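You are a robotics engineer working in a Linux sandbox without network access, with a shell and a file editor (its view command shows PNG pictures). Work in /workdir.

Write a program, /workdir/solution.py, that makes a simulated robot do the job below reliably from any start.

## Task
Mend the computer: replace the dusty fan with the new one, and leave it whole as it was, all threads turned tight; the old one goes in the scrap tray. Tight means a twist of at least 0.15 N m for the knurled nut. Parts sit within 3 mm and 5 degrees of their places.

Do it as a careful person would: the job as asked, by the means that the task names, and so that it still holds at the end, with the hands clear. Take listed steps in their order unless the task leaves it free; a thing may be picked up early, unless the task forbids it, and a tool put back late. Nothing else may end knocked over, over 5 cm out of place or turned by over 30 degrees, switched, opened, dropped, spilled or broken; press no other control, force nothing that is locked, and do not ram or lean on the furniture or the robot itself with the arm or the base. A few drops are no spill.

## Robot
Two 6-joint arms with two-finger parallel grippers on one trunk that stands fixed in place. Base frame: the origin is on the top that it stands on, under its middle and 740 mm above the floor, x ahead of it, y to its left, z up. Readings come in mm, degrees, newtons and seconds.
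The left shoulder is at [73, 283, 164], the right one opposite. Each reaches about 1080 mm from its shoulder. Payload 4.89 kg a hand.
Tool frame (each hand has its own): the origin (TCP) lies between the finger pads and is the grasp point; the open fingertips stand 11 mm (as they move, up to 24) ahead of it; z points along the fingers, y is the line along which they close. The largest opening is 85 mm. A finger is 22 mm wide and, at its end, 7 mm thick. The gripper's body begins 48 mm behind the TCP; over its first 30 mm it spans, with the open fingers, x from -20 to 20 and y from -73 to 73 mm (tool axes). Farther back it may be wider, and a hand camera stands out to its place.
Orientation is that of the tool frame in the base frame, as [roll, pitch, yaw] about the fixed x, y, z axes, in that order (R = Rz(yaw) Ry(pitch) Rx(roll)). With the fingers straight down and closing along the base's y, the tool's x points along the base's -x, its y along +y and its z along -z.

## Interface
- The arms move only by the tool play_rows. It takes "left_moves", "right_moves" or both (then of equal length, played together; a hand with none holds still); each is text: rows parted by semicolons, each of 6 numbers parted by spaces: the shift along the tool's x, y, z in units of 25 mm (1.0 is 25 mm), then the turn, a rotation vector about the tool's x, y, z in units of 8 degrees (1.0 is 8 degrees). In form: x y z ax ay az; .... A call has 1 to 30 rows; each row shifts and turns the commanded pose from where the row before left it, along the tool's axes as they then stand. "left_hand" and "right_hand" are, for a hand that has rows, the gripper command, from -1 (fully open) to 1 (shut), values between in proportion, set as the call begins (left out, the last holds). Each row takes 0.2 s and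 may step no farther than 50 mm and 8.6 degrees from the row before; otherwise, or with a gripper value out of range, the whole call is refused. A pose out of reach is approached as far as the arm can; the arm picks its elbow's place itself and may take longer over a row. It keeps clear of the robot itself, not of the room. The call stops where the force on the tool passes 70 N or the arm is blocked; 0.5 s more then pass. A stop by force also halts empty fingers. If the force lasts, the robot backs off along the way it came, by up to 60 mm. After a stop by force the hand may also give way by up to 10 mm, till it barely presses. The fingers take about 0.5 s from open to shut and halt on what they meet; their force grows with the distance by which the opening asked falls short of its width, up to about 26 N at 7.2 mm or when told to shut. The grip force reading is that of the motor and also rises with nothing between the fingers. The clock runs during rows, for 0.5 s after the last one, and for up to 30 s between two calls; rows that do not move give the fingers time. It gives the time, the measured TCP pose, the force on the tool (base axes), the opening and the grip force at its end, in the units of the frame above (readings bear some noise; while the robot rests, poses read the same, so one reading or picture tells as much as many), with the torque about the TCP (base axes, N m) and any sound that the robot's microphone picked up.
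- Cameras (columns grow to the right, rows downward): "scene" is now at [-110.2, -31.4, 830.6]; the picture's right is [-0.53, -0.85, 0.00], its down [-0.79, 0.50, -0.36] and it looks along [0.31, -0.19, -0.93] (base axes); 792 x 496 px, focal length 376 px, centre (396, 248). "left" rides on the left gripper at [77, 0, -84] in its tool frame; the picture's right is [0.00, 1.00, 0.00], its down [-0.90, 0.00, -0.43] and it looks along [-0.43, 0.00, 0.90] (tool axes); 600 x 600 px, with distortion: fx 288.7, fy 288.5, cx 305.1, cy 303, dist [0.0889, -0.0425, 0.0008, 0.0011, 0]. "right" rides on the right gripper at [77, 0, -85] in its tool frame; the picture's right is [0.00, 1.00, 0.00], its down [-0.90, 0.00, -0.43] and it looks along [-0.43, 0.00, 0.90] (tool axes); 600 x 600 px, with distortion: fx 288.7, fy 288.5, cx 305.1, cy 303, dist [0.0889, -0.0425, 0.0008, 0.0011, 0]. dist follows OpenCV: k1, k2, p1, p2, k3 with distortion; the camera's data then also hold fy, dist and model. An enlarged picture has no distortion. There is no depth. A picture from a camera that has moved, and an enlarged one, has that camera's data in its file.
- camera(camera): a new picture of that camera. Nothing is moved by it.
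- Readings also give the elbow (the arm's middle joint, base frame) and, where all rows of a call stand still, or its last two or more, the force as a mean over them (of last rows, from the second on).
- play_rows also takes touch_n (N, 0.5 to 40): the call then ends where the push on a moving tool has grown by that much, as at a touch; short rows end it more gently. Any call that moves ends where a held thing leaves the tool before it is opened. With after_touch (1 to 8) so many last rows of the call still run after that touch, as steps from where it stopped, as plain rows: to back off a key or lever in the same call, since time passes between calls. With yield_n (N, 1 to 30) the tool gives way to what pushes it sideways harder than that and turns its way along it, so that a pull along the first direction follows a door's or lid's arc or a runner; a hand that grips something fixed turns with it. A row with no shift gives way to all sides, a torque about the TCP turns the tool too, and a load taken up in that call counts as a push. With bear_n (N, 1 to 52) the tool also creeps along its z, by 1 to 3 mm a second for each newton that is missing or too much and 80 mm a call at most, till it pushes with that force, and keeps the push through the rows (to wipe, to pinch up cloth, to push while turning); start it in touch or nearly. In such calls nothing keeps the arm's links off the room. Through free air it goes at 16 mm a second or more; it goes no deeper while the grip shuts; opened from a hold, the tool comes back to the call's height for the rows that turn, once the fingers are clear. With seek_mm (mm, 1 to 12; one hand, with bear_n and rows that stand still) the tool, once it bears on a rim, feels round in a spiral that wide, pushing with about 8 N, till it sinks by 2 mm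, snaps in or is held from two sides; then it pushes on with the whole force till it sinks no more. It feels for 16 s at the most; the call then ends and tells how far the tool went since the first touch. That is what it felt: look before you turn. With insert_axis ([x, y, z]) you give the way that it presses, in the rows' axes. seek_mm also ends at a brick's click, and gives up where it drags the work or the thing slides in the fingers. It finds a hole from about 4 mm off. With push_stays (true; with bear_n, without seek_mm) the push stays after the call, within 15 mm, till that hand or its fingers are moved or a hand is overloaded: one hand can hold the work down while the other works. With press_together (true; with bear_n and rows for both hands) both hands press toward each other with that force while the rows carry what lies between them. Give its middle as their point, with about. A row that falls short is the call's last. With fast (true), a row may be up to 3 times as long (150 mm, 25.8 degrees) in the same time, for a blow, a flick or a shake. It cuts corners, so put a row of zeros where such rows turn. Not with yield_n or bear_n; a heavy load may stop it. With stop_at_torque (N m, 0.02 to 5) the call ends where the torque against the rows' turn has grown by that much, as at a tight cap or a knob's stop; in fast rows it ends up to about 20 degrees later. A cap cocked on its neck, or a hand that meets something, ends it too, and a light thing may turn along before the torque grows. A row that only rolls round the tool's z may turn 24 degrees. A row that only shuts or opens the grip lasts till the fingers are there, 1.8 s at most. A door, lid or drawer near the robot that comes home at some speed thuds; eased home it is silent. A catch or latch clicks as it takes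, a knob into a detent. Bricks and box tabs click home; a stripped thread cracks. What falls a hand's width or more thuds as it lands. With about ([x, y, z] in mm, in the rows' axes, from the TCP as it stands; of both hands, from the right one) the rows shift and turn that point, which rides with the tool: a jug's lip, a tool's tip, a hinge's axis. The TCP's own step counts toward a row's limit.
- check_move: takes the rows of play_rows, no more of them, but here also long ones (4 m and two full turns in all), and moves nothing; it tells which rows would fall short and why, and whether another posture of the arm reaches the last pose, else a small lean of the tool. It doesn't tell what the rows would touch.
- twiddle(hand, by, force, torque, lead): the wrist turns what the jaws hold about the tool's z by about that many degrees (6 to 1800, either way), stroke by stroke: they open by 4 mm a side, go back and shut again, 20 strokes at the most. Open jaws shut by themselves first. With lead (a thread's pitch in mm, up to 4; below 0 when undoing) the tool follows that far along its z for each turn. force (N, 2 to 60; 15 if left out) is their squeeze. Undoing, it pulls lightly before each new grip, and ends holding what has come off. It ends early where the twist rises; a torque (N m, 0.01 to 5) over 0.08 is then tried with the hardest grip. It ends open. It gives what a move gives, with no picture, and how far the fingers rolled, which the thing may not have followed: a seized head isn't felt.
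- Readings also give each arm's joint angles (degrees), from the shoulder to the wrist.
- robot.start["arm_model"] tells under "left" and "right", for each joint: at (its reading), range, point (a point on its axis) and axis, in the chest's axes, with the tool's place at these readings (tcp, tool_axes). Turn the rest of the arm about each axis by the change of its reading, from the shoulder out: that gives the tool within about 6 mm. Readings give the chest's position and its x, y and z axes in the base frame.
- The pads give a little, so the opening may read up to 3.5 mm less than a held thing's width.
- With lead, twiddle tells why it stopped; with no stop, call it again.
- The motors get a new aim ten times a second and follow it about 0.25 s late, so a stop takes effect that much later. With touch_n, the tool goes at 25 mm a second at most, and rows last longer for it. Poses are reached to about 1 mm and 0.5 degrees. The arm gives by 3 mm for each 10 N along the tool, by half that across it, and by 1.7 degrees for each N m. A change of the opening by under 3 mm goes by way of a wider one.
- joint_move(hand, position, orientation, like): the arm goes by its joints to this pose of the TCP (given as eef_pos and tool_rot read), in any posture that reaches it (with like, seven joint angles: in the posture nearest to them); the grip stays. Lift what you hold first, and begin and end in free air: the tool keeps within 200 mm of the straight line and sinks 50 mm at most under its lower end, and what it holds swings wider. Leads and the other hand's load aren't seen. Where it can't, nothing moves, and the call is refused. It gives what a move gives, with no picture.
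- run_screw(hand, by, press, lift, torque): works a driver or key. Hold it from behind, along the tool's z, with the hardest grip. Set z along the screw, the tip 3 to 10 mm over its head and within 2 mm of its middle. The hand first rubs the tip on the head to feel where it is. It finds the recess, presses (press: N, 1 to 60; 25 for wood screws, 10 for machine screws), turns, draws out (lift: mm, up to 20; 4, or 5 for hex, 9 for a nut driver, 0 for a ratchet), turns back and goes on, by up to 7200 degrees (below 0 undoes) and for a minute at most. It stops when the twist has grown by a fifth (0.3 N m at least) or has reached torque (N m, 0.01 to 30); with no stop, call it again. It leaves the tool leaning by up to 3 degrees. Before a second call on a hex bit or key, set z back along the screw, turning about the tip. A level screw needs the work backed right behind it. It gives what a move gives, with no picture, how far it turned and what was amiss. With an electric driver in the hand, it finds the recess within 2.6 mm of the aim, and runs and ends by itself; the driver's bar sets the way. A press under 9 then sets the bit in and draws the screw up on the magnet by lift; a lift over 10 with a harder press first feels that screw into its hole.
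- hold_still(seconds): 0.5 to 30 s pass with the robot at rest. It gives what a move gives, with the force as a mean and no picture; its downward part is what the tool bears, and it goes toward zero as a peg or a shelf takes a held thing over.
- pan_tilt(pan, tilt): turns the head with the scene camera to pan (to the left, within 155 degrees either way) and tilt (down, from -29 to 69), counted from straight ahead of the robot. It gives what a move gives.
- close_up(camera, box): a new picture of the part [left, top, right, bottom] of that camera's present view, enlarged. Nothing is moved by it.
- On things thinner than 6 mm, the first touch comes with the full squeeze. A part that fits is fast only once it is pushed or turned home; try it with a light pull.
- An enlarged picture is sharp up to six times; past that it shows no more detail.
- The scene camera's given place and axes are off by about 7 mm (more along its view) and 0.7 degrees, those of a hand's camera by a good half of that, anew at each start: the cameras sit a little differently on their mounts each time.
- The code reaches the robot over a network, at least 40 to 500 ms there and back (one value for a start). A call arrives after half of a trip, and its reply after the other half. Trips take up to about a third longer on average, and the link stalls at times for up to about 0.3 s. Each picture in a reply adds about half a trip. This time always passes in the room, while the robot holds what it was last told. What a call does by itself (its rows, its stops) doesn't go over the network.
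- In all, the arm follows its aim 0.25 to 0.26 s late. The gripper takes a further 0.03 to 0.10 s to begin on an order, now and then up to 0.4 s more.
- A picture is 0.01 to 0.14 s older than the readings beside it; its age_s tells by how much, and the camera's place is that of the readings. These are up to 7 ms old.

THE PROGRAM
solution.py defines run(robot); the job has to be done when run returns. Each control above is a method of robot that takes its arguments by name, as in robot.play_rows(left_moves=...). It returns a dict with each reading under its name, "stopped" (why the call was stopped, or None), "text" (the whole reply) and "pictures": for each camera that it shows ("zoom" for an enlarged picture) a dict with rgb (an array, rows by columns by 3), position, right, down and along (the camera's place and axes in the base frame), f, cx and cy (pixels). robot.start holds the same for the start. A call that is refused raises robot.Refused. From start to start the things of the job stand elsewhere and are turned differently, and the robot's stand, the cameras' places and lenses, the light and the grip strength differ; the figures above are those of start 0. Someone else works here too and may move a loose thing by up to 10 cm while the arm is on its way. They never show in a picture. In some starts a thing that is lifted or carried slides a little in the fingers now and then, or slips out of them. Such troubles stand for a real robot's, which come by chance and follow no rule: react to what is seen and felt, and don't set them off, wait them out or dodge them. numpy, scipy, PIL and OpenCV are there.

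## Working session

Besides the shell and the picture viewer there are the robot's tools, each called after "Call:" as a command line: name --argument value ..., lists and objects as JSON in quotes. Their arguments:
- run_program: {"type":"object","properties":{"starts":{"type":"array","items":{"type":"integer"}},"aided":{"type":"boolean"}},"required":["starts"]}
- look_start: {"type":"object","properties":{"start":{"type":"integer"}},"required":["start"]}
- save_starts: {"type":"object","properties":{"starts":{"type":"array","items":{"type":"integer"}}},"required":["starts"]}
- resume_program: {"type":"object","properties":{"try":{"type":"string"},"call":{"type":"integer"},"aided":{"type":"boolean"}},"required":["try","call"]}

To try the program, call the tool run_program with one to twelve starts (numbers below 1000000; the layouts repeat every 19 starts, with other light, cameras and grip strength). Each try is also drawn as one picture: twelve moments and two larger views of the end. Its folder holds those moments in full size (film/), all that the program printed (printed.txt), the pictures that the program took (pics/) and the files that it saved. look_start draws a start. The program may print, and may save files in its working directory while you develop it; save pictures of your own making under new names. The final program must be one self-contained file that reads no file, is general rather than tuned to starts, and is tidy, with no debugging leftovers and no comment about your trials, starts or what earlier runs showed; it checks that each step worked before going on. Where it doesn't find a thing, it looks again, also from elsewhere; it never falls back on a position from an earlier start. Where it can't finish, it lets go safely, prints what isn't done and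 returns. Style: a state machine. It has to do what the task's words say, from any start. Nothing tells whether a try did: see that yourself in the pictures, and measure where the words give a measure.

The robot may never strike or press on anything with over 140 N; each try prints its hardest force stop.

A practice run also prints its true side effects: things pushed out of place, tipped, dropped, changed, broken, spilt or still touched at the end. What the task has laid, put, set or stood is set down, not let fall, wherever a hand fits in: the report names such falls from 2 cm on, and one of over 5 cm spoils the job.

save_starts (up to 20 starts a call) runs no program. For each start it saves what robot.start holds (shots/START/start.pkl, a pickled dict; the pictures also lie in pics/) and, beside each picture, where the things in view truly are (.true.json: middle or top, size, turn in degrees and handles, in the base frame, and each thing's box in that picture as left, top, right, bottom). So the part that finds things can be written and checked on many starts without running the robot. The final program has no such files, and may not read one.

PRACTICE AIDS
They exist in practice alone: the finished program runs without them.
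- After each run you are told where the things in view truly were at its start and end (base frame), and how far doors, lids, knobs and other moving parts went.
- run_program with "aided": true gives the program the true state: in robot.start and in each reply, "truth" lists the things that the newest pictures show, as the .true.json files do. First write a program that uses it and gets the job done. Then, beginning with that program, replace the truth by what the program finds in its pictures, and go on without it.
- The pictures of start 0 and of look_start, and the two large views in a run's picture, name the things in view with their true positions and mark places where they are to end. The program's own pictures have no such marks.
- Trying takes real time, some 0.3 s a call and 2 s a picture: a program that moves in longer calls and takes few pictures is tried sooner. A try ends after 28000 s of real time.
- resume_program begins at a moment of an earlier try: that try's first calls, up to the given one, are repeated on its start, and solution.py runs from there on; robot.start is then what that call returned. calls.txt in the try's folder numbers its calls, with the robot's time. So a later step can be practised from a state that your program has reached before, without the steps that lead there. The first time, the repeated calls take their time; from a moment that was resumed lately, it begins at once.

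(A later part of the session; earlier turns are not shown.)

```bash
cd /workdir/dev; cat p5_arm.py; cat hook.py; cat build.sh
```

```text
# ---------------------------------------------------------------- the arms

class Setback(Exception):
    """A step hasn't worked; its state may be begun again."""


DOWNWARD = pose(rotation=np.diag([1.0, -1.0, -1.0]))
WRIST_OFFSET = 134.0    # of the TCP from the plane in which the arm folds
HAND_LENGTH = 242.0     # from the TCP to the middle of the wrist
WRIST_LENGTH = 100.0    # from there to the axis at the end of the forearm
WRIST_RANGE = 168.0
ROWS_TO_STOP = 4        # that are still played once a load has slipped out
# Points on the hand behind its fingers, in the tool's frame: knuckles, body and camera.
HAND = np.r_[corners((-20, 0, 20), np.linspace(-75, 75, 9), (-48,)),
             corners((-40, 0, 40), range(-40, 41, 20), (-78, -100, -125, -150)),
             corners((60, 80, 100), (-25, 0, 25), (-70,))]


def hand_at(x, y, z, yaw, pitch=0.0):
    return level(x, y, z, yaw) @ DOWNWARD @ nudge((0, 0, 0, 0, pitch, 0))


def fingertips(gap):
    """How far the fingertips stand ahead of the TCP."""
    return float(np.interp(gap, (25, 50, 57, 65, 85), (24, 21, 19.8, 17.8, 11)))


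def finger_ends(gap):
    return corners((-11, 0, 11), (-gap / 2 - 9, gap / 2 + 9), (fingertips(gap),))


def pitch_in(tool, where):
    """How far a thing leans, about the line along which the fingers close, from standing square to the hand."""
    x, _, z = tool[:3, :3].T @ where[:3, 2]
    return float(np.degrees(np.arctan2(-x, -z)))


class Arm:
    def __init__(self, robot, side):
        self.robot, self.side = robot, side
        self.base = np.array(robot.start['arm_model'][side]['point'][0][:2])
        self.load = self.held = None    # the thing in the fingers, and its pose in the tool's frame
        self.read(robot.start)
        self.aim = self.pose

    def read(self, reply):
        turn = Rotation.from_euler('xyz', reply[self.side + '_tool_rot'], degrees=True)
        self.pose = pose(reply[self.side + '_eef_pos'], turn.as_matrix())
        self.gap, self.force = reply[self.side + '_finger_gap'], np.array(reply[self.side + '_ft_force'])

    def heading(self, tool):
        """The way the arm points with its hand straight down at that place."""
        x, y = tool[:2, 3] - self.base
        aside = np.arcsin(min(1.0, WRIST_OFFSET / np.hypot(x, y)))
        return float(np.degrees(np.arctan2(y, x) + (aside if self.side == 'left' else -aside)))

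    def links(self, tool):
        """Where the wrist and the end of the forearm are with the hand at that pose."""
        wrist = tool @ pose((0, 0, -HAND_LENGTH))
        aside = level(0, 0, 0, self.heading(wrist))[:3, 1]
        return wrist, pose(wrist[:3, 3] + WRIST_OFFSET * aside + WRIST_LENGTH * unit(np.cross(aside, tool[:3, 2])))

    def yaw_for(self, tool, wrist):
        """The hand's yaw at that place with the last joint at that angle."""
        return wrist + 180 + self.heading(tool)

    def wrist(self, tool):
        upright = tool @ DOWNWARD
        yaw = np.degrees(np.arctan2(upright[1, 0] - upright[0, 1], upright[0, 0] + upright[1, 1]))
        return wrap(yaw - self.yaw_for(tool, 0))

    def between(self, start, goal, pace, turn=8.0):
        """Poses in steps to the goal, turning the way round that keeps the last joint in its range."""
        ends = []
        for tool in (start, goal):
            yaw = self.yaw_for(tool, self.wrist(tool))
            lean = difference(np.eye(4), tool @ np.linalg.inv(hand_at(0, 0, 0, yaw)))
            ends.append(np.r_[lean, yaw])
        change = ends[1] - ends[0]
        turn /= 1 + max(np.linalg.norm(end[3:6]) for end in ends) / 150
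        count = int(np.ceil(max(np.linalg.norm(change[:3]) / pace, np.linalg.norm(change[3:]) / turn, 1)))
        steps = (ends[0] + change * k / count for k in range(1, count + 1))
        return [nudge(step) @ hand_at(0, 0, 0, step[6]) for step in steps]

    def rows(self, poses):
        return [difference(a, b) / (25, 25, 25, 8, 8, 8) for a, b in zip([self.aim] + poses, poses)]

    def moves(self, rows):
        return {self.side + '_moves': '; '.join(' '.join(f'{value:.5f}' for value in row) for row in rows)}

    def reaches(self, *goals):
        poses = [self.aim]
        for goal in goals:
            poses += self.between(poses[-1], goal, 150, 45)
        if abs(self.wrist(goals[-1])) > WRIST_RANGE or len(poses) > 30:
            return False
        return 'fall short' not in self.robot.check_move(**self.moves(self.rows(poses[1:])))['text']

    def follow(self, poses, gap=None, **options):
        """Plays poses as rows. False if the touch, twist or seating asked for has ended them early."""
        if gap is not None:
            options[self.side + '_hand'] = float(np.clip(1 - 2 * gap / 85, -1, 1))
        path = [self.aim]
        for first in range(0, len(poses), 30):
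            rows = self.rows(poses[first:first + 30])
            path += poses[first:first + 30]
            reply = self.robot.play_rows(**self.moves(rows), **options)
            self.read(reply)
            why, short = reply['stopped'] or '', 'out of reach' in reply['text']
            self.aim = self.pose if why or short or 'bear_n' in options else path[-1]
            if self.load and ('left the tool' in why or self.gap < self.load.size[1] - 7):
                part, self.load = self.load, None
                stop = np.argmin([np.linalg.norm(tool[:3, 3] - self.pose[:3, 3]) for tool in path])
                part.where, part.fallen = path[max(0, stop - ROWS_TO_STOP * bool(why))] @ self.held, True
                raise Setback(f'the {part.name} has slipped out of the fingers')
            if short:
                raise Setback('a pose is out of reach')
            if why and 'asked' not in why and 'seek_mm' not in options:
                raise Setback(why)
            if why:
                return False
        return True

    def move(self, goal, pace=35.0, gap=None, **options):
        poses = self.between(self.aim, goal, pace)
        return self.follow(poses + poses[-1:], gap, **options)

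    def settle(self, goal):
        """Takes up the millimetre or so by which a pose is missed, unless the hand meets something."""
        for _ in range(6):
            error = difference(self.pose, goal)
            error[3:] *= np.abs(error[3:]) > 0.6
            there = np.hypot(*error[:2]) < 0.55 and abs(error[2]) < 1 and not error[3:].any()
            if there or np.linalg.norm(self.force) > 3.5:
                return
            self.move(self.aim @ nudge(error * (1 if np.linalg.norm(error) > 3 else 0.6)), 6)

    def feel(self, shift, touch=5.0, pace=2.0):
        """Goes straight by a shift, or up or down by a number, till two touches in a row stop it.
        Gives the distance not gone."""
        shift = np.array((0, 0, shift) if np.isscalar(shift) else shift)
        goal, end = pose(shift) @ self.aim, self.pose[:3, 3] + shift
        way = shift / max(np.linalg.norm(shift), 1e-6)
        for _ in range(5):
            before, backing_off = self.pose[:3, 3], self.force @ way > 1.5
            if self.follow(self.between(self.aim, goal, pace), touch_n=touch):
                return 0.0
            if np.linalg.norm(self.pose[:3, 3] - before) < 1 and not backing_off:
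                break
        return float((end - self.pose[:3, 3]) @ way)

    def seek(self):
        """Feels round for the hole that the load has missed, and pushes it in."""
        self.follow([self.aim] * 3, bear_n=8, seek_mm=4, insert_axis=(-self.aim[2, :3]).round(4).tolist())

    def roll(self, angle, pace=23.5, **options):
        """Turns about the fingers' axis, clockwise from above for angles over 0."""
        count = max(1, int(np.ceil(abs(angle) / pace)))
        return self.follow([self.aim @ level(0, 0, 0, angle * k / count) for k in range(1, count + 1)], **options)

    def grip(self, gap):
        self.follow([self.aim] * 3, gap)

    def release(self, gap):
        part, self.load = self.load, None
        part.where = self.pose @ self.held
        part.fallen = tilt_of(part.where) > 6
        self.grip(gap)


# ================= development hook =================
import pickle, time, traceback
np.set_printoptions(suppress=True, precision=1, linewidth=200)
def _desc(T): return 'None' if T is None else '%s yaw %.1f tilt %.1f' % (T[:3, 3].round(1), yaw_of(T), tilt_of(T))
class _Spy:
    def __init__(s, robot):
        s._r = robot; s.start = robot.start; s.Refused = robot.Refused; s.n = 0; s.truth = {}; s.clock = 0
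    def __getattr__(s, name):
        f = getattr(s._r, name)
        def call(**kw):
            rep = f(**kw)
            if name != 'check_move': s.n += 1
            s.clock = rep.get('clock', s.clock)
            for t in rep.get('truth') or []:
                if 'centre' in t:
                    o = s.truth.get(t['name'])
                    if o and t['name'] not in _NAMES.values() and np.abs(np.subtract(o['centre'], t['centre'])).max() > 1.5 and 'plug' not in t['name']: print('MOVED', t['name'], o['centre'], t['centre'])
                    s.truth[t['name']] = t
            if name == 'play_rows' and 'left_moves' in kw:
                o = {k: v for k, v in kw.items() if k not in ('left_moves', 'insert_axis')}
                extra = [l[:110] for l in rep['text'].split('\n') if not l.startswith(('clock', 'left_', 'right_', 'chest', 'head', 'left joints', 'right joints'))]
                print('      #%d t=%.0f rows%d %s -> %s %s F%s Tz%.2f gap %.1f j6 %.0f %s' % (s.n, s.clock, kw['left_moves'].count(';') + 1, o or '', rep['left_eef_pos'], rep['left_tool_rot'], rep['left_ft_force'], rep['left_ft_torque'][2], rep['left_finger_gap'], rep['left_joint angles'][6], extra or ''))
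            elif name == 'check_move':
                if 'fall short' in rep['text']: print('      check:', rep['text'][:110])
            else: print('      #%d %s %s' % (s.n, name, kw if name != 'play_rows' else ''))
            return rep
        return call
_NAMES = {'nut': 'knurled nut', 'duct': 'air duct', 'dusty fan': 'dusty fan', 'new fan': 'fan', 'scrap tray': 'scrap tray', 'computer': 'class computer'}
def run(robot):
    global track, fit, tint, detect_fallen
    tint0 = tint
    def tint(*a):
        last['t'] = tint0(*a); return last['t']
    spy = _Spy(robot)
    fit0, track0, last = fit, track, {}
    def fit(*a, **k):
        r = fit0(*a, **k)
        if last.get('r') is None or r[1] > last['r'][1]: last['r'] = r
        return r
    def track(view, thing, guess, spread, *a, **k):
        last['t'] = None; last['r'] = None
        w = track0(view, thing, guess, spread, *a, **k); r = last['r']; t = spy.truth.get(_NAMES.get(thing.name))
        if (w is None and r[1] > 0.5) or SAVE_ALL:
            pickle.dump(dict(picture=view.picture, tool=view.tool, camera=view.camera, clear=view.clear, where=r[0], truth=spy.truth, guess=guess), open('view_%03d_%s.pkl' % (spy.n, thing.name.replace(' ', '_')), 'wb'))
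        if last['t'] is not None and TINT: print('     tint', thing.name, '%.3f %.3f %.3f' % tuple(last['t']), 'share %.2f' % r[1])
        print('    see %s %s: %s share %.2f n %d%s%s' % (thing.name, 'ok' if w is not None else 'NO', _desc(r[0]), r[1], r[2],
              ' held %s' % difference(DOWNWARD, np.linalg.inv(view.tool) @ r[0]) if spread is HELD else '', ' | true %s %s tilt %s' % (t['centre'], t['yaw'], t['tilt']) if t else ''))
        return w
    if RESUME:
        job = pickle.loads(open(RESUME, 'rb').read()) if False else None
    job = Job(spy)
    for st in State:
        if st is State.DONE: continue
        def wrap_state(f, st=st):
            def g():
                print('== %s after call %d t=%.0f' % (st.name, spy.n, spy.clock)); return f()
            return g
        setattr(job, st.name.lower(), wrap_state(getattr(job, st.name.lower())))
    cg0 = job.choose_grasp
    def cg(part):
        t0 = time.process_time(); turn, grasp, gap = cg0(part); tool = part.where @ grasp
        if not part.seated: print('GRASP' if part.fallen else 'grasp', part.name, 'tilt %.0f turn %.0f gap %.0f held pitch %.0f hand tilt %.0f at' % (tilt_of(part.where), turn, gap, pitch_in(tool, part.where), tilt_of(tool @ DOWNWARD)), grasp[:3, 3], 'room %.1f' % job.hand_room(part, tool, gap), '%.0fs' % (time.process_time() - t0))
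        return turn, grasp, gap
    job.choose_grasp = cg
    follow1, since = job.arm.follow, [0]
    def follow_logged(poses, gap=None, **o):
        part = job.arm.load
        if not part: since[0] = spy.clock
        try:
            return follow1(poses, gap, **o)
        except Setback as e:
            if 'slipped' in e.args[0]:
                print('SLIP', part.name, 'top at', place(np.linalg.inv(job.computer.where), part.where[:3, 3]), 'held %.1f s' % (spy.clock - since[0]), o)
            raise
    job.arm.follow = follow_logged
    if DROPS:
        rng = np.random.default_rng(int(abs(robot.start['pictures']['scene']['position'][0]) * 1000) + SEED)
        arm, follow0, left = job.arm, job.arm.follow, dict(DROPS)
        def follow(poses, gap=None, **o):
            if arm.load and left.get(arm.load.name) and gap is None and 'bear_n' not in o:
                for k, p in enumerate(poses):
                    near = job.computer.distance(p[:3, 3]) < 15
                    moving = np.linalg.norm(p[:3, 3] - ([arm.aim] + poses)[k][:3, 3]) > 4.5
                    if rng.random() < (HAZ[0] if near and moving else HAZ[1]):
                        if k and not follow0(poses[:k], gap, **o): return False
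                        left[arm.load.name] -= 1
                        print('DROP', arm.load.name, 'at', place(np.linalg.inv(job.computer.where), (arm.pose @ arm.held)[:3, 3]))
                        follow0((poses[k:k + 2] if not o else [arm.aim] * 2), arm.gap + 10)
                        follow0([arm.aim] * 3, 0)
                        return follow0(poses[k + 2:] or [arm.aim], gap, **o)
            return follow0(poses, gap, **o)
        arm.follow = follow
    def flip(part, rounds):
        for _ in range(rounds):
            print('FLIPPING', part.name)
            job.find(part)
            c = 4 if part is job.nut else 7.5
            part.where = part.where @ pose((0, 0, -c)) @ DOWNWARD @ pose((0, 0, c)); part.fallen = True
            sight0, job.sight = job.sight, lambda *a: True
            try:
                job.pick(part); job.put_aside()
            finally:
                job.sight = sight0; part.fallen = True
    if FLIP:
        sd0, todo = job.stow_duct, dict(FLIP)
        def stow_duct():
            for part in job.things:
                if part.name in todo: flip(part, todo.pop(part.name))
            return sd0()
        job.stow_duct = stow_duct
    df0 = detect_fallen
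    def detect_fallen(views, thing, around, half):
        t0 = time.process_time()
        for k, view in enumerate(views): pickle.dump(dict(picture=view.picture, tool=view.tool, camera=view.camera, clear=view.clear, where=around, truth=spy.truth), open('fallen_%03d%d_%s.pkl' % (spy.n, k, thing.name.replace(' ', '_')), 'wb'))
        w = df0(views, thing, around, half); share = w is not None and fit0(views, thing.outline, w, FALLEN, (1.5,))[1]; t = spy.truth.get(_NAMES.get(thing.name))
        print('FALLEN', thing.name, _desc(w), '%.2f' % share, '| true', t and (t['centre'], t['yaw'], t['tilt']), t and place(np.linalg.inv(job.computer.where), t['centre']), '%.0fs' % (time.process_time() - t0))
        return w
    try:
        job.work()
    except Exception:
        raise
    print('mount', difference(job.nominal_mount, job.mount), 'calls', spy.n, 't', spy.clock); print(' ' * 3200, end='')
RESUME = None
DROPS = {'nut': 2, 'duct': 2, 'dusty fan': 1, 'new fan': 1}; HAZ = (0.12, 0.015); SEED = 0
FLIP = None and {'nut': 2, 'new fan': 2}
SAVE_ALL = False; TINT = False
#!/bin/sh
cd /workdir/dev
cat p1_geom.py p2_parts.py p3_view.py p4_search.py p5_arm.py p6_job.py > ../solution.py
[ "$1" = final ] || cat ${1:-hook}.py >> ../solution.py
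python3 -c "import sys; sys.path.insert(0,'/workdir'); import solution" && wc -l ../solution.py
rm -rf /workdir/__pycache__
```

```bash
cd /workdir/dev; sed -n 1,400p p6_job.py
```

```text
# ---------------------------------------------------------------- the job

class State(Enum):
    SURVEY = 'find the computer, the new fan and the tray'
    CALIBRATE = 'measure the computer and the hand camera'
    UNSCREW = 'unscrew the nut'
    STOW_NUT = 'put the nut aside'
    STOW_DUCT = 'put the duct aside'
    SCRAP_FAN = 'put the dusty fan in the scrap tray'
    FIT_FAN = 'fit the new fan'
    FIT_DUCT = 'fit the duct'
    FIT_NUT = 'set the nut on its stud'
    RUN_NUT = 'run the nut down'
    TIGHTEN = 'tighten the nut'
    INSPECT = 'look the work over'
    DONE = 'done'


TRIES = 8                   # of one state
THREAD = 5.0                # the length over which the nut is threaded
STROKE = 300.0              # degrees of the last joint in one turn of the hand
LOOSE_HEIGHT = 33.0         # over the table, at which a load clears whatever may lie loose on it
FALL_REACH = 90.0           # how far from where it slipped a part is first looked for
OVERTURNED = 40.0           # degrees of lean past which one picture no longer places a part well
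TIPPING = 30.0              # degrees by which the hand may pitch as it sets a part down
PARKED = -165.0             # the heading of the spare arm
TIGHT = 0.25                # N m at which tightening ends
LOOKOUT = hand_at(400, 420, 400, 180)
WORK_AREA = (280, -20)      # the middle of the part of the table that is searched
WORK_ZONE = (150, 0, 330)   # the circle, in the computer's frame, in which the hand may go low
LEAFLET_SIDE = (200, 60)    # ahead and to the left of the computer, past which a low forearm would meet the leaflet
HEAD_AIMS = ((-10, 69), (-45, 66), (25, 66))
# Where the hand stands to measure the computer: x, y, z and yaw in its frame, and the hand's pitch.
MEASURING_POSES = ((0, 30, 175, 270, 0), (-30, 18, 105, 0, 15), (0, 18, 78, 270, -15),
                   (25, 30, 80, 180, 0), (-10, 0, 80, 115, 0))


class Job:
    def __init__(self, robot):
        self.robot = robot
        self.arm, self.spare = Arm(robot, 'left'), Arm(robot, 'right')
        self.lens = View(robot.start['pictures']['left'])
        self.mount = self.nominal_mount = np.linalg.inv(self.arm.pose) @ self.lens.camera
        self.table, self.bare = 0.0, None
        self.barred = []        # poses of the hand at which the fingers have failed to get hold of a part

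        fan = dict(size=(50, 50, 15), period=90, grip_height=9, open_gap=66, seat=pose((FAN_X, 0, -3)), entry=10)
        self.computer = Thing('computer', computer_outline(), looks_like_computer, (180, 150, 23), 360,
                              middle=(2.4, 17.9, -19.6), stands=53, blocks=COMPUTER_BLOCKS)
        self.tray = Thing('scrap tray', tray_outline(), looks_like_tray, (120, 100, 26), 180, stands=26,
                          blocks=walls(0, 0, 119, 99, 0), least_share=0.52)
        self.nut = Thing('nut', nut_outline(), looks_like_nut, (25, 25, 14), 0, grip_height=14, open_gap=42,
                         seat=pose((STUD_X, 0, 14)), entry=11, least_share=0.7, seated=True)
        self.duct = Thing('duct', duct_outline(), looks_like_duct, (113, 57, 14), 360, grip_height=8.5,
                          open_gap=72, seat=pose(), entry=14, rolls=72, seated=True)
        self.old_fan = Thing('dusty fan', fan_outline(0), looks_like_dusty_fan, seated=True, **fan)
        self.new_fan = Thing('new fan', fan_outline(-1), looks_like_new_fan, **fan)
        self.things = (self.computer, self.tray, self.nut, self.duct, self.old_fan, self.new_fan)

    # ------------------------------------------------------------ seeing

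    def look(self, points=None):
        """A picture from the hand: enlarged round these points, else whole; the fingers left out."""
        if points is None:
            picture = self.robot.camera(camera='left')['pictures']['left']
        else:
            at = np.clip(self.lens.project(points, self.arm.pose @ self.mount), 0, 600)
            half = float(np.clip(np.ptp(at, axis=0).max() / 2 + 8, 60, 230))
            middle = np.clip((at.min(0) + at.max(0)) / 2, half, 600 - half)
            box = np.r_[middle - half, middle + half].round().astype(int).tolist()
            picture = self.robot.close_up(camera='left', box=box)['pictures']['zoom']
        view = View(picture, self.arm.pose, self.mount)
        inner, tip = self.arm.gap / 2, fingertips(self.arm.gap)
        for side in (-1, 1):
            root = corners((-12, 12), (side * inner, side * (inner + 20)), (tip - 38,))
            finger = corners((-11.5, 11.5), (side * (inner - 0.5), side * (inner + 9)), (tip + 0.5,))
            knuckle = corners((-20, 20), (side * 5, side * 75), (-50,))
            view.hide(place(view.tool, np.r_[root, finger]))
            view.hide(place(view.tool, np.r_[root, knuckle]))
        view.hide(place(view.tool, corners((-22, 22), (-60, 60), (-48, -70))))
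        return view

    def overview(self, pan, tilt):
        self.robot.pan_tilt(pan=pan, tilt=tilt)
        return View(self.robot.camera(camera='scene')['pictures']['scene'])

    def sight(self, view, thing, around, half):
        """Notes where the thing is if the picture shows it within half (mm) of a pose."""
        spread = STANDING if thing.stands else LYING
        if thing.stands:
            around = raised(around, self.table + thing.stands - around[2, 3])
        if not thing.fallen:
            around = levelled(around)
        where = track(view, thing, around, spread) if half < 50 else None
        if where is None:
            where = detect(view, thing, around, half, spread)
        if where is None or not self.in_zone(where):
            return False
        thing.where = where
        return True

    def in_zone(self, where):
        return apart(where, self.computer.where @ level(*WORK_ZONE[:2], 0)) < WORK_ZONE[2]

    def on_table(self, thing, x, y):
        """The pose of a thing that stands there, taking it to be half way between table and board."""
        return level(x, y, self.table + (thing.stands or thing.size[2] + 5))

    def hover(self, where, height, yaw=None, back=0):
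        """Takes the hand to a place from which its camera sees that pose, as near to that yaw as it can."""
        x, y, z = where[:3, 3]
        yaw = yaw_of(self.arm.aim) if yaw is None else yaw
        for more in (0, 30):
            for turn in sorted(range(-150, 181, 30), key=abs):
                goal = hand_at(x, y, z + height + more, yaw + turn) @ pose((back + more, 0, 0))
                if self.arm.reaches(*self.way(goal, pace=150)):
                    return self.travel(goal)
        raise Setback('no place to look from is in reach')

    def seen_close(self, thing):
        self.hover(thing.where, 50 + thing.size[0] / 4)
        view = self.look(thing.box(thing.where, 35))
        for part in self.things:
            if part.fallen and thing.stands:
                view.hide(part.box(part.where, 2))
        if not self.sight(view, thing, thing.where, 35):
            return False
        if thing is self.new_fan:
            thing.where = read_label(view, thing.where)
        return True

    def seen_fallen(self, part, near):
        """Looks from four sides for a part that has come to lie anyhow near a pose."""
        around, views = level(*near[:2, 3], self.table + 35), []
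        reach = FALL_REACH + part.size[0] / 2
        for yaw in yaw_of(self.arm.aim) + np.arange(0, 360, 90):
            self.hover(around, 190, yaw, back=45)
            views.append(self.look(place(around, ring(reach))))
        where = detect_fallen(views, part, around, FALL_REACH)
        if where is None or not self.in_zone(where):
            return False
        part.where, part.fallen = where, True
        self.find(self.computer)
        return tilt_of(where) > OVERTURNED or self.seen_close(part)

    def find(self, thing):
        """Measures a thing from close by, looking wider and from elsewhere if it isn't where it was."""
        if thing.seated:
            self.find(self.computer)
            thing.where = self.computer.where @ thing.seat
            return
        last, fallen = thing.where, thing.fallen
        if last is not None:
            if self.seen_fallen(thing, last) if fallen else self.seen_close(thing):
                return
            self.hover(last, 150)
            around = self.on_table(thing, *last[:2, 3])
            if self.sight(self.look(), thing, around, 140) and self.seen_close(thing):
                return
            if not fallen and not thing.stands and self.seen_fallen(thing, last):
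                return
        for aim in HEAD_AIMS:
            self.withdraw()
            if self.sight(self.overview(*aim), thing, self.on_table(thing, *WORK_AREA), 360) \
                    and self.seen_close(thing):
                return
        for x, y in ((220, 130), (220, -80), (230, -270), (420, -220), (420, 0)):
            around = self.on_table(thing, x, y)
            self.hover(around, 220)
            if self.sight(self.look(), thing, around, 170) and self.seen_close(thing):
                return
        if fallen:
            for x, y in corners((-70, 70), (-70, 70), (0,))[:, :2]:
                if self.seen_fallen(thing, level(x, y, 0) @ last):
                    return
        thing.where = last
        raise Setback(f'the {thing.name} is nowhere to be seen')

    def see_with_load(self, target):
        """Measures, in one picture, how the load sits in the fingers and where its target stands."""
        arm, part = self.arm, self.arm.load
        view = self.look(np.r_[target.box(target.where), part.box(arm.pose @ arm.held, 8)])
        where = track(view, part, view.tool @ arm.held, HELD, (5.0, 3.0, 1.5, 0.8))
        if where is None:
            raise Setback(f'the {part.name} sits askew in the fingers')
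        arm.held = np.linalg.inv(view.tool) @ where
        view.hide(part.box(where, 1))
        if not self.sight(view, target, target.where, 35):
            view = self.look()
            view.hide(part.box(where, 1))
            if not self.sight(view, target, target.where, 130):
                raise Setback(f'the {target.name} is not where it was')

    def map_table(self, view):
        """Notes, for places on the table, how far it is from there to anything else."""
        step, half = 4, (300, 440)
        rgb, clear = view.plan(level(*WORK_AREA, 0), half, step)
        light = rgb.mean(2) + 1
        tint = rgb / light[..., None]
        grey = clear & (np.ptp(tint, axis=2) < 0.3) & (light > 0.5 * np.percentile(light[clear], 90))
        bare = grey & (np.abs(tint - np.median(tint[grey], axis=0)).max(2) < 0.08)
        room = cv2.distanceTransform(np.pad(bare, 1).astype(np.uint8), cv2.DIST_L2, 5)[1:-1, 1:-1] * step
        y, x = np.indices(room.shape) * step
        self.bare = np.c_[(x - half[0] + WORK_AREA[0]).ravel(), (y - half[1] + WORK_AREA[1]).ravel(),
                          np.zeros(room.size), room.ravel()]

    # ------------------------------------------------------------ moving about

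    def clearance(self, points, margin, slope, part=None):
        """How far points stay from the things other than this part."""
        return min(thing.clearance(self.computer.where @ thing.seat if thing.seated else thing.where,
                                   points, margin, slope)
                   for thing in self.things if thing is not part and (thing.seated or thing.where is not None))

    def lifted(self, tool, exactly=False):
        """A pose of the hand, raised if need be to the lowest height at which it and its load may pass there."""
        arm = self.arm
        if arm.load:
            length, width, height = arm.load.size
            under = corners(np.linspace(-length, length, 10) / 2, np.linspace(-width, width, 5) / 2, (0, -height))
            lows = np.r_[place(arm.held, under), finger_ends(arm.gap)]
        else:
            lows = corners((-22, 0, 22), np.linspace(-54, 54, 7), (fingertips(0) + 12,))
        lows = place(tool, np.r_[lows, HAND])
        by = max(self.table + LOOSE_HEIGHT - lows[:, 2].min(), 8 - self.clearance(lows, 12, 1, arm.load))
        return raised(tool, by if exactly or by > 0 else 0)

    def way(self, goal, pace):
        """Poses to the goal, or to the lowest safe place over it. A load is kept as low as is safe;
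        an empty hand that comes from high up stays there till it is over the goal."""
        arm, loaded = self.arm, self.arm.load is not None
        start, end = self.lifted(arm.aim), self.lifted(goal)
        over = end if loaded or start[2, 3] < 250 else raised(end, max(0, start[2, 3] - end[2, 3]))
        across = arm.between(start, over, pace, 8 if pace < 50 else 45) + [end] * (over is not end)
        poses = [arm.aim]
        for tool in [self.lifted(tool, loaded) for tool in [arm.aim] + across]:
            poses += arm.between(poses[-1], tool, 1.5 * pace if len(poses) > 1 else pace / 2, 8.2 if pace < 50 else 46)
        return poses[1:]

    def can_work_at(self, tool):
        """Whether the hand reaches that pose and, if it leans, keeps the arm off the table and the room."""
        wrist, forearm = self.arm.links(tool)
        by_leaflet = np.all(forearm[:2, 3] - self.computer.where[:2, 3] > LEAFLET_SIDE)
        clear = self.in_zone(wrist) and not by_leaflet and forearm[2, 3] > self.table + 140
        return (clear or tilt_of(tool @ DOWNWARD) < 10) and self.arm.reaches(*self.way(tool, pace=150), tool)

    def travel(self, goal, gap=None):
        poses = self.way(goal, 15 if self.arm.load else 30)
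        self.arm.follow(poses + poses[-1:], gap)

    def withdraw(self):
        """Takes the hand straight up and out of the scene camera's way."""
        if apart(self.arm.aim, LOOKOUT) > 5:
            self.arm.move(raised(self.arm.aim, max(0, LOOKOUT[2, 3] - self.arm.aim[2, 3])), 45)
            self.arm.move(LOOKOUT, 45, gap=85)

    def come_over(self, where):
        """Brings the hand, at its present height, over a pose."""
        self.arm.move(hand_at(*where[:2, 3], self.arm.aim[2, 3], 180), 45)

    def park_spare_arm(self):
        """Draws the right arm in and swings it round behind its base."""
        arm = self.spare
        heading = arm.heading(arm.pose)
        if abs(heading - PARKED) > 5:
            pivot = level(*arm.base, 0, heading)
            arm.move(pose(place(pivot, (380, WRIST_OFFSET, 600)), arm.aim[:3, :3]), 45)
            tucked = np.linalg.inv(pivot) @ arm.aim
            angles = np.linspace(heading, PARKED, int(abs(heading - PARKED) / 6.5) + 2)[1:]
            arm.follow([level(*arm.base, 0, angle) @ tucked for angle in angles])

    # ------------------------------------------------------------ picking up and setting down

    def hand_room(self, part, tool, gap):
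        """How far the hand stays from the table and the other things as it closes on a part at that pose."""
        tip = fingertips(gap)
        side = np.r_[np.linspace((part.size[1] / 2 + 1, tip), (gap / 2 + 9, tip), 5),
                     np.linspace((gap / 2 + 9, tip), (gap / 2 + 20, tip - 38), 9), [(60, -35)]]
        fingers = place(tool, [(x, sign * y, z) for x in np.linspace(-11, 11, 6) for sign in (-1, 1) for y, z in side])
        body = place(tool, HAND)
        return min(self.clearance(fingers, 2, 4, part), fingers[:, 2].min() - self.table + 1,
                   self.clearance(body, 12, 2, part) - 3, body[:, 2].min() - self.table - 12)

    @staticmethod
    def stances(part):
        """Turns of the hand on a part, each with the hand's orientation and how odd that is: square to the
        part, or pitched, or rolled less than the part."""
        up = part.where[2, :3]
        first, step = (0, min(part.period, 180)) if part.period else (np.degrees(np.arctan2(up[1], up[0])), 30)
        for turn in first + np.arange(0, 360, step):
            x, y, z = (part.where @ level(0, 0, 0, turn))[:3, 1]
            yaw, roll = np.degrees(np.arctan2(-x, y)), np.degrees(np.arctan2(z, np.hypot(x, y)))
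            slack = np.clip(roll, -450 / part.size[1], 450 / part.size[1])     # till one pad sits 8 mm over the other
            for less in (0, slack) if abs(roll) > 4 else (0,):
                rolled = level(0, 0, 0, yaw) @ nudge((0, 0, 0, roll - less, 0, 0)) @ DOWNWARD
                square = pitch_in(rolled, part.where)
                for pitch in (square, *range(-30, 61, 15)):
                    askew = abs(wrap(square - pitch))
                    if -31 < pitch < 61 and abs(roll - less) < 45 and part.size[0] * np.sin(np.radians(askew)) < 70:
                        odd = bool(less) + (askew > 0) + askew / 35 + abs(pitch) / 40 + abs(roll) / 20
                        yield turn, rolled @ nudge((0, 0, 0, 0, pitch, 0)), odd

    def grasps(self, part):
        """Turns and poses of the hand on a part, each with how odd it is: the plain one, deep and in the
        middle, and for a loose part others that are off the middle, shallow or askew."""
        if part.seated:
            for turn in (0, 180):
                yield turn, part.where @ level(0, 0, part.grip_height, turn) @ DOWNWARD, 0
            return
        tip, floor = fingertips(part.size[1]), part.box(part.where)[:, 2].min()
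        shifts = part.size[0] // 36
        for turn, stance, odd in self.stances(part):
            bite = 6 + 2.5 * abs(np.sin(np.radians(pitch_in(stance, part.where))))
            for shift in range(-shifts, shifts + 1):
                middle = place(part.where @ level(0, 0, 0, turn), (14 * shift, 0, part.grip_height - tip + 6))
                tool = pose(middle) @ stance @ pose((0, 0, bite - tip))
                tool = raised(tool, max(0, floor + 2 - place(tool, finger_ends(part.size[1]))[:, 2].min()))
                for lift in (0, 4):
                    yield turn, raised(tool, lift), odd + bool(shift) + abs(shift) / 5 + bool(lift)

    def choose_grasp(self, part):
        """The turn and pose of the hand in the part's frame, and its opening, that suit best: with room
        for the hand, not tried in vain, and such that the part can be set down upright."""
        arm, options = self.arm, []
        for turn, tool, odd in self.grasps(part):
            swing = abs(arm.wrist(tool) - arm.wrist(arm.aim))
            tried = sum(apart(tool, other) < 8 and abs(tool[:3, 1] @ other[:3, 1]) > 0.9 for other in self.barred)
            overturned = max(0, abs(pitch_in(tool, part.where)) - 2 * TIPPING) // 8
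            for gap in (part.open_gap, part.size[1] + 7):
                room = 2 if part.seated else np.clip(self.hand_room(part, tool, gap), -10, 2)
                demerit = (2 * tried - room // 2, overturned, round(odd), part is self.new_fan and turn % 180 > 0,
                           round(odd, 1), -gap, swing)
                options.append((demerit, turn, tool, gap))
        beyond = []
        for _, turn, tool, gap in sorted(options, key=lambda option: option[0]):
            if not any(np.allclose(tool[:3, :3], other[:3, :3]) for other in beyond):
                if self.can_work_at(tool):
                    return turn, np.linalg.inv(part.where) @ tool, gap
                beyond.append(tool)
        raise Setback(f'the {part.name} is out of reach')

    def pick(self, part):
        arm = self.arm
        turn, grasp, gap = self.choose_grasp(part)

        def tool_at(back):
            return part.where @ grasp @ pose((0, 0, -back))

        def give_up(why):
            self.barred.append(tool_at(0))
            raise Setback(why)

        def look_again():
            expected = part.where
            if tilt_of(expected) > OVERTURNED:
                return
            if not self.sight(self.look(part.box(expected, 20)), part, expected, 20) \
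                    or np.any(np.abs(difference(expected, part.where)) > (6, 6, 6, 10, 10, 10)):
                part.where = expected
                give_up(f'the {part.name} has moved')

        depth, touch = 5 + fingertips(gap) - part.box(np.linalg.inv(grasp))[:, 2].min(), 3 if part.fallen else 6
        self.travel(tool_at(depth), gap)
        if arm.feel(tool_at(depth)[2, 3] - arm.pose[2, 3], touch, 5) > 3:
            give_up(f'something is in the way over the {part.name}')
        look_again()
        arm.settle(tool_at(depth))
        short = arm.feel(tool_at(0)[:3, 3] - tool_at(depth)[:3, 3], touch)
        look_again()
        if short > (6 if self.barred else 2.5):
            give_up(f'the fingers find no room beside the {part.name}')
        arm.settle(tool_at(short + 1 if short > 2.5 else 0))
        arm.grip(0)
        if abs(arm.gap - part.size[1]) > 3.5:
            give_up(f'the fingers have missed the {part.name}')
        guarded = part.seated or part.fallen
        self.note_held(part, turn)
        if guarded and arm.feel(part.entry + 3, 12, 3) > 4:
            arm.release(part.open_gap)
            part.fallen = True
            give_up(f'the {part.name} sticks')
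        self.barred = []

    def note_held(self, part, turn):
        """Notes the part as held, squared up by the fingers."""
        arm = self.arm
        x, _, z = place(np.linalg.inv(arm.pose), part.where[:3, 3])
        arm.load, part.seated = part, False
        arm.held = nudge((x, 0, z, 0, pitch_in(arm.pose, part.where), 0)) @ DOWNWARD \
            @ level(0, 0, 0, -turn if part.period else 0)

    def take(self, part, is_home):
        """Takes a part by a plain hold, or gives False if it lies where it belongs already. A part that
        gives no such hold where it lies is first moved to a free place, and turned upright on the way."""
        arm = self.arm
        for _ in range(6):
            self.find(part)
            if is_home():
```

```bash
cd /workdir/dev; sed -n 401,800p p6_job.py
```

```text
                return False
            self.pick(part)
            x, _, z = arm.held[:3, 3]
            square = tilt_of(DOWNWARD @ arm.held) < 4 and (part is self.old_fan or abs(arm.held[1, 1]) > 0.9)
            if square and abs(x) < 4 and z < part.grip_height + 2.5 and tilt_of(part.where) < OVERTURNED:
                return True
            self.put_aside()
        raise Setback(f'the {part.name} gives no good hold')

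    def set_down(self, goal, gap):
        """Lowers the load till it stands at about that pose, and opens the fingers to that gap."""
        arm, part = self.arm, self.arm.load
        to_go = goal[2, 3] - (arm.pose @ arm.held)[2, 3]
        if arm.feel(to_go + 13, 6, 4) > 3 or not 1 < arm.feel(-26, 4) < 25:
            raise Setback(f'the {part.name} meets no support where it should')
        arm.release(gap)

    def free_spot(self, part):
        """A place on the bare table near the computer, on the side away from the working arm."""
        spots, room = self.bare[:, :3], self.bare[:, 3]
        for thing in self.things:
            if thing is not part and thing.where is not None and not thing.seated:
                room = np.minimum(room, thing.distance(spots) - 25)
        offset = spots[:, :2] - self.computer.where[:2, 3]
        lacking = np.maximum(0, 50 + part.size[0] / 4 - room)
        cost = np.hypot(*offset.T) + 20 * lacking + 5 * np.maximum(0, offset[:, 1]) + 5 * np.maximum(0, -offset[:, 0])
        return spots[cost.argmin(), :2]

    def put_aside(self):
        """Sets the load down on a free place, as nearly upright as the hand can bring it."""
        arm, part = self.arm, self.arm.load
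        spot = self.free_spot(part)
        pitch = np.clip(-pitch_in(np.eye(4), arm.held), -TIPPING, TIPPING)
        lows = np.r_[part.box(arm.held), finger_ends(arm.gap)]
        for turn in sorted(range(-135, 181, 45), key=abs):
            turned = hand_at(0, 0, 0, yaw_of(arm.aim) + turn, pitch)
            middle = part.box(turned @ arm.held).mean(0)
            tool = pose((*(spot - middle[:2]), self.table - place(turned, lows)[:, 2].min())) @ turned
            if self.hand_room(part, tool, part.open_gap) > 0 and self.can_work_at(tool):
                self.travel(tool)
                self.set_down(tool @ arm.held, part.open_gap)
                self.travel(arm.aim)
                if not part.fallen and not self.sight(self.look(part.box(part.where, 20)), part, part.where, 20):
                    raise Setback(f'the {part.name} is not where it was put')
                return
        raise Setback(f'no free place for the {part.name} is in reach')

    def fit_part(self, part, rest=0.0):
        """Brings a part to rest at that height over its seat."""
        if not part.fallen:
            self.find(self.computer)
        if self.take(part, lambda: self.in_seat(part, rest)):
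            self.insert(part, rest)

    def insert(self, part, rest):
        """Takes the load to its seat and lowers it till it rests at that height over the seat."""
        arm = self.arm
        spin = 0 if part.period else yaw_of(arm.aim @ arm.held) - yaw_of(self.computer.where)

        def tool_at(height):
            return raised(self.computer.where @ part.seat @ level(0, 0, 0, spin), height) @ np.linalg.inv(arm.held)

        def over_seat():
            return (arm.pose @ arm.held)[2, 3] - (self.computer.where @ part.seat)[2, 3]

        for _ in range(4):
            self.travel(tool_at(0))
            self.see_with_load(self.computer)
            if apart(arm.pose, tool_at(0)) > 4:
                continue
            arm.settle(tool_at(over_seat()))
            if arm.feel(part.entry + 4 - over_seat(), 6, 4) > 3:
                continue
            self.see_with_load(self.computer)
            if apart(arm.pose, tool_at(0)) > 4:
                continue
            arm.settle(tool_at(part.entry + 3))
            arm.feel(rest - 2.5 - over_seat(), 6)
            if over_seat() > rest + 2:
                arm.seek()
            if over_seat() < rest + 2:
                return arm.release(part.open_gap)
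            arm.feel(part.entry + 4 - over_seat(), 12, 3)
        raise Setback(f"the {part.name} won't go into its seat")

    def in_seat(self, part, rest=0.0):
        seat = self.computer.where @ part.seat
        x, y, z, *turn = difference(seat, part.where)
        if not part.period:
            return np.hypot(x, y) < 2 and z < rest + 2 and tilt_of(part.where) < 6
        return np.linalg.norm((x, y, z)) < 2.3 and np.linalg.norm(turn) < 3.5

    def check_seated(self, part):
        """Looks whether a part sits in its seat."""
        part.seated = False
        self.find(self.computer)
        seat = self.computer.where @ part.seat
        where = track(self.look(part.box(seat, 20)), part, seat, FREE if part.period else LYING, (5.0, 3.0, 1.5, 0.8))
        part.where = seat if where is None else where
        part.seated = where is not None and self.in_seat(part)
        part.fallen = not part.seated
        if not part.seated:
            raise Setback(f'the {part.name} is not in its seat')

    def place_in_tray(self):
        """The fan's pose in the tray that leaves most room round it and the fingers, and is in reach."""
        arm, tray = self.arm, self.tray
        reach = 31 + 13
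        outer = np.r_[self.old_fan.box(arm.held), corners((-11, 11), (-reach, reach), (0,))]
        options = []
        for x, y in corners((0, -9, 9, -18, 18), (0, -7, 7, -14, 14), (0,))[:, :2]:
            for turn in range(0, 360, 15):
                goal = tray.where @ level(x, y, 4 + 15 - tray.size[2], turn)
                tool = goal @ np.linalg.inv(arm.held)
                room = -tray.distance(place(tool, outer)).max() - 4
                swing = abs(arm.wrist(tool) - arm.wrist(arm.aim))
                if room > 2:
                    options.append((0.02 * swing + 0.1 * np.hypot(x, y) - min(room, 12), goal, tool))
        for _, goal, tool in sorted(options, key=lambda option: option[0]):
            if self.can_work_at(tool):
                return goal
        raise Setback('the tray is out of reach')

    def is_scrapped(self):
        box = self.old_fan.box(self.old_fan.where)
        return self.tray.distance(box).max() < 0 and box[:, 2].mean() < self.tray.where[2, 3] - 5

    def check_scrapped(self):
        self.find(self.tray)
        self.find(self.old_fan)
        if not self.is_scrapped():
            raise Setback('the dusty fan is not in the tray', State.SCRAP_FAN)

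    # ------------------------------------------------------------ the nut

    def nut_rise(self):
        """How far the nut stands over its seat."""
        view = self.look(self.computer.box(self.computer.where))
        if not self.sight(view, self.computer, self.computer.where, 35):
            raise Setback('the computer is not where it was')
        seat = self.computer.where @ self.nut.seat
        where = track(view, self.nut, raised(seat, 2.5), (0.05, 0.05, 4, 0.03, 0.03, 0.03))
        if where is None:
            self.nut.where, self.nut.seated, self.nut.fallen = seat, False, True
            return None
        self.nut.where, self.nut.fallen = where, False
        return where[2, 3] - seat[2, 3]

    def straddle_nut(self, wrist):
        """Brings the open fingers round the nut on its stud, with the last joint at that angle.
        Gives the nut's height over its seat, or None if it isn't on the stud."""
        arm, nut = self.arm, self.nut

        def tool_at(rise):
            top = raised(self.computer.where @ nut.seat, rise)
            return hand_at(*top[:2, 3], top[2, 3] + nut.grip_height, arm.yaw_for(top, wrist))

        if apart(arm.pose, tool_at(0)) < 5 and arm.pose[2, 3] < tool_at(10)[2, 3]:
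            arm.grip(nut.open_gap)
            arm.roll(arm.wrist(arm.aim) - wrist)
        else:
            self.find(self.computer)
            self.travel(tool_at(0), gap=nut.open_gap)
        for _ in range(3):
            rise = self.nut_rise()
            if rise is None:
                return None
            height = arm.pose[2, 3] - tool_at(rise)[2, 3]
            if apart(arm.pose, tool_at(0)) > 5:
                break
            arm.settle(tool_at(rise + (height if height > 3 else 0)))
            if height <= 3:
                return rise
            arm.feel(-height, 6, 3)
        raise Setback("the fingers don't get round the nut")

    def grip_nut(self, gap=0):
        self.arm.grip(gap)
        if abs(self.arm.gap - self.nut.size[1]) > 3.5:
            raise Setback('the fingers have missed the nut')

    # ------------------------------------------------------------ states: each gives the next one

    def survey(self):
        self.park_spare_arm()
        self.withdraw()
        whole = Thing('computer', np.vstack([self.computer.outline, self.duct.outline]), looks_like_computer,
                      self.computer.size, 360)
        for aim in HEAD_AIMS:
            view = self.overview(*aim)
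            self.computer.where = detect(view, whole, self.on_table(self.computer, *WORK_AREA), 360, STANDING)
            if self.computer.where is not None:
                self.map_table(view)
                for thing in (self.new_fan, self.tray):
                    self.sight(view, thing, self.on_table(thing, *WORK_AREA), 360)
                return State.CALIBRATE
        raise Setback('the computer is nowhere to be seen')

    def calibrate(self):
        outline = np.vstack([self.computer.outline, self.duct.outline,
                             shifted(self.nut.outline, self.nut.seat[:3, 3])])
        whole = Thing('computer', outline, looks_like_computer, self.computer.size, 360, self.computer.middle)
        where, sightings = self.computer.where, []
        self.withdraw()
        self.come_over(where)
        for stand in MEASURING_POSES:
            goal = where @ hand_at(*stand)
            if not self.arm.reaches(goal):
                continue
            self.arm.move(goal)
            self.arm.grip(85)
            view = self.look(whole.box(where, 20))
            own = detect(view, whole, level(*where[:3, 3], yaw_of(where)), 25 if sightings else 50, FREE, 10)
            if own is not None:
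                sightings.append(Matches(view, outline, own, 0.8))
                self.mount, where = solve_mount(sightings, self.nominal_mount, where)
        worst = max((np.median(np.abs(m.misses(where, m.view.tool @ self.mount))) for m in sightings),
                    default=np.inf)
        if len(sightings) < 4 or worst > 0.3:
            self.mount = self.nominal_mount
            raise Setback("the pictures of the computer don't agree", State.SURVEY)
        self.computer.where = level(*where[:3, 3], yaw_of(where))
        self.table = where[2, 3] - self.computer.stands
        return State.UNSCREW

    def unscrew(self):
        arm, nut, last = self.arm, self.nut, None
        for _ in range(12):
            rise = self.straddle_nut(-STROKE / 2)
            if rise is None:
                raise Setback('the nut is not on its stud', State.STOW_NUT)
            self.grip_nut()
            arm.roll(-STROKE)
            may_be_off = rise > THREAD - 1.1 or (last is not None and rise - last < 0.3)
            if may_be_off:
                start = arm.aim
                if arm.feel(6, 4, 1) < 2.5:
                    nut.where = arm.pose @ DOWNWARD @ pose((0, 0, -nut.grip_height))
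                    self.note_held(nut, 0)
                    return State.STOW_NUT
                arm.move(start)
            last = rise
        raise Setback("the nut doesn't come off")

    def stow_nut(self):
        if not self.arm.load:
            self.find(self.nut)
            if self.in_seat(self.nut, THREAD):
                return State.UNSCREW
            self.pick(self.nut)
        self.put_aside()
        return State.STOW_DUCT

    def stow_duct(self):
        self.find(self.duct)
        self.pick(self.duct)
        self.put_aside()
        return State.SCRAP_FAN

    def scrap_fan(self):
        arm, fan, tray = self.arm, self.old_fan, self.tray
        self.find(tray)
        if self.take(fan, self.is_scrapped):
            for _ in range(4):
                goal, expected = self.place_in_tray(), tray.where
                self.travel(goal @ np.linalg.inv(arm.held))
                self.see_with_load(tray)
                if apart(expected, tray.where) < 3 and apart(arm.pose @ arm.held, goal) < 4:
                    break
            else:
                raise Setback("the tray doesn't stay put")
            self.set_down(goal, 62)
            self.check_scrapped()
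        return State.INSPECT if self.new_fan.seated else State.FIT_FAN

    def fit_fan(self):
        self.fit_part(self.new_fan)
        self.check_seated(self.new_fan)
        return State.FIT_DUCT

    def fit_duct(self):
        self.fit_part(self.duct)
        self.check_seated(self.duct)
        return State.FIT_NUT

    def fit_nut(self):
        self.fit_part(self.nut, rest=THREAD)
        return State.RUN_NUT

    def run_nut(self):
        for _ in range(12):
            rise = self.straddle_nut(STROKE / 2)
            if rise is None:
                raise Setback('the nut is not on its stud', State.FIT_NUT)
            if rise < 0.5:
                return State.TIGHTEN
            self.grip_nut(21.5)
            self.arm.roll(STROKE, bear_n=4, stop_at_torque=0.08)
        raise Setback("the nut doesn't run down")

    def tighten(self):
        stops = 0
        for _ in range(6):
            rise = self.straddle_nut(60)
            if rise is None or rise > 0.9:
                raise Setback('the nut is not down on the duct', State.RUN_NUT)
            if stops == 2:
                self.nut.seated = True
                return State.INSPECT
            self.grip_nut()
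            before = self.arm.wrist(self.arm.pose)
            stopped = not self.arm.roll(120, 4, stop_at_torque=TIGHT if stops == 0 else 0.2)
            turned = before - self.arm.wrist(self.arm.pose)
            stops = stops + 1 if stopped and (stops == 0 or turned < 25) else 0
        raise Setback("the nut doesn't get tight")

    def inspect(self):
        self.check_scrapped()
        self.check_seated(self.duct)
        self.check_seated(self.nut)
        self.withdraw()
        return State.DONE

    # ------------------------------------------------------------ the machine

    def let_go(self):
        """Leaves the hand empty and clear: a load goes to a free place."""
        for _ in range(3):
            try:
                if self.arm.load:
                    self.put_aside()
                else:
                    self.arm.grip(min(85, self.arm.gap + 12))
                    if self.computer.where is not None:
                        self.travel(self.arm.aim)
                    self.arm.grip(85)
                return
            except (Setback, self.robot.Refused) as trouble:
                print(f'While letting go: {trouble.args[0]}.')

    def work(self):
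        state, failures = State.SURVEY, dict.fromkeys(State, 0)
        while state is not State.DONE and failures[state] < TRIES:
            try:
                state = getattr(self, state.name.lower())()
            except (Setback, self.robot.Refused) as trouble:
                print(f'Trying to {state.value}: {trouble.args[0]}.')
                failures[state] += 1
                self.let_go()
                if isinstance(trouble, Setback) and len(trouble.args) > 1:
                    state = trouble.args[1]
        if state is State.DONE:
            print('The fan is replaced, the computer is whole and the nut is tight.')
            return
        states = list(State)
        print('Not done: ' + '; '.join(left.value for left in states[states.index(state):-1]) + '.')
        try:
            self.withdraw()
        except (Setback, self.robot.Refused) as trouble:
            print(f'While drawing back: {trouble.args[0]}.')


def run(robot):
    Job(robot).work()
```

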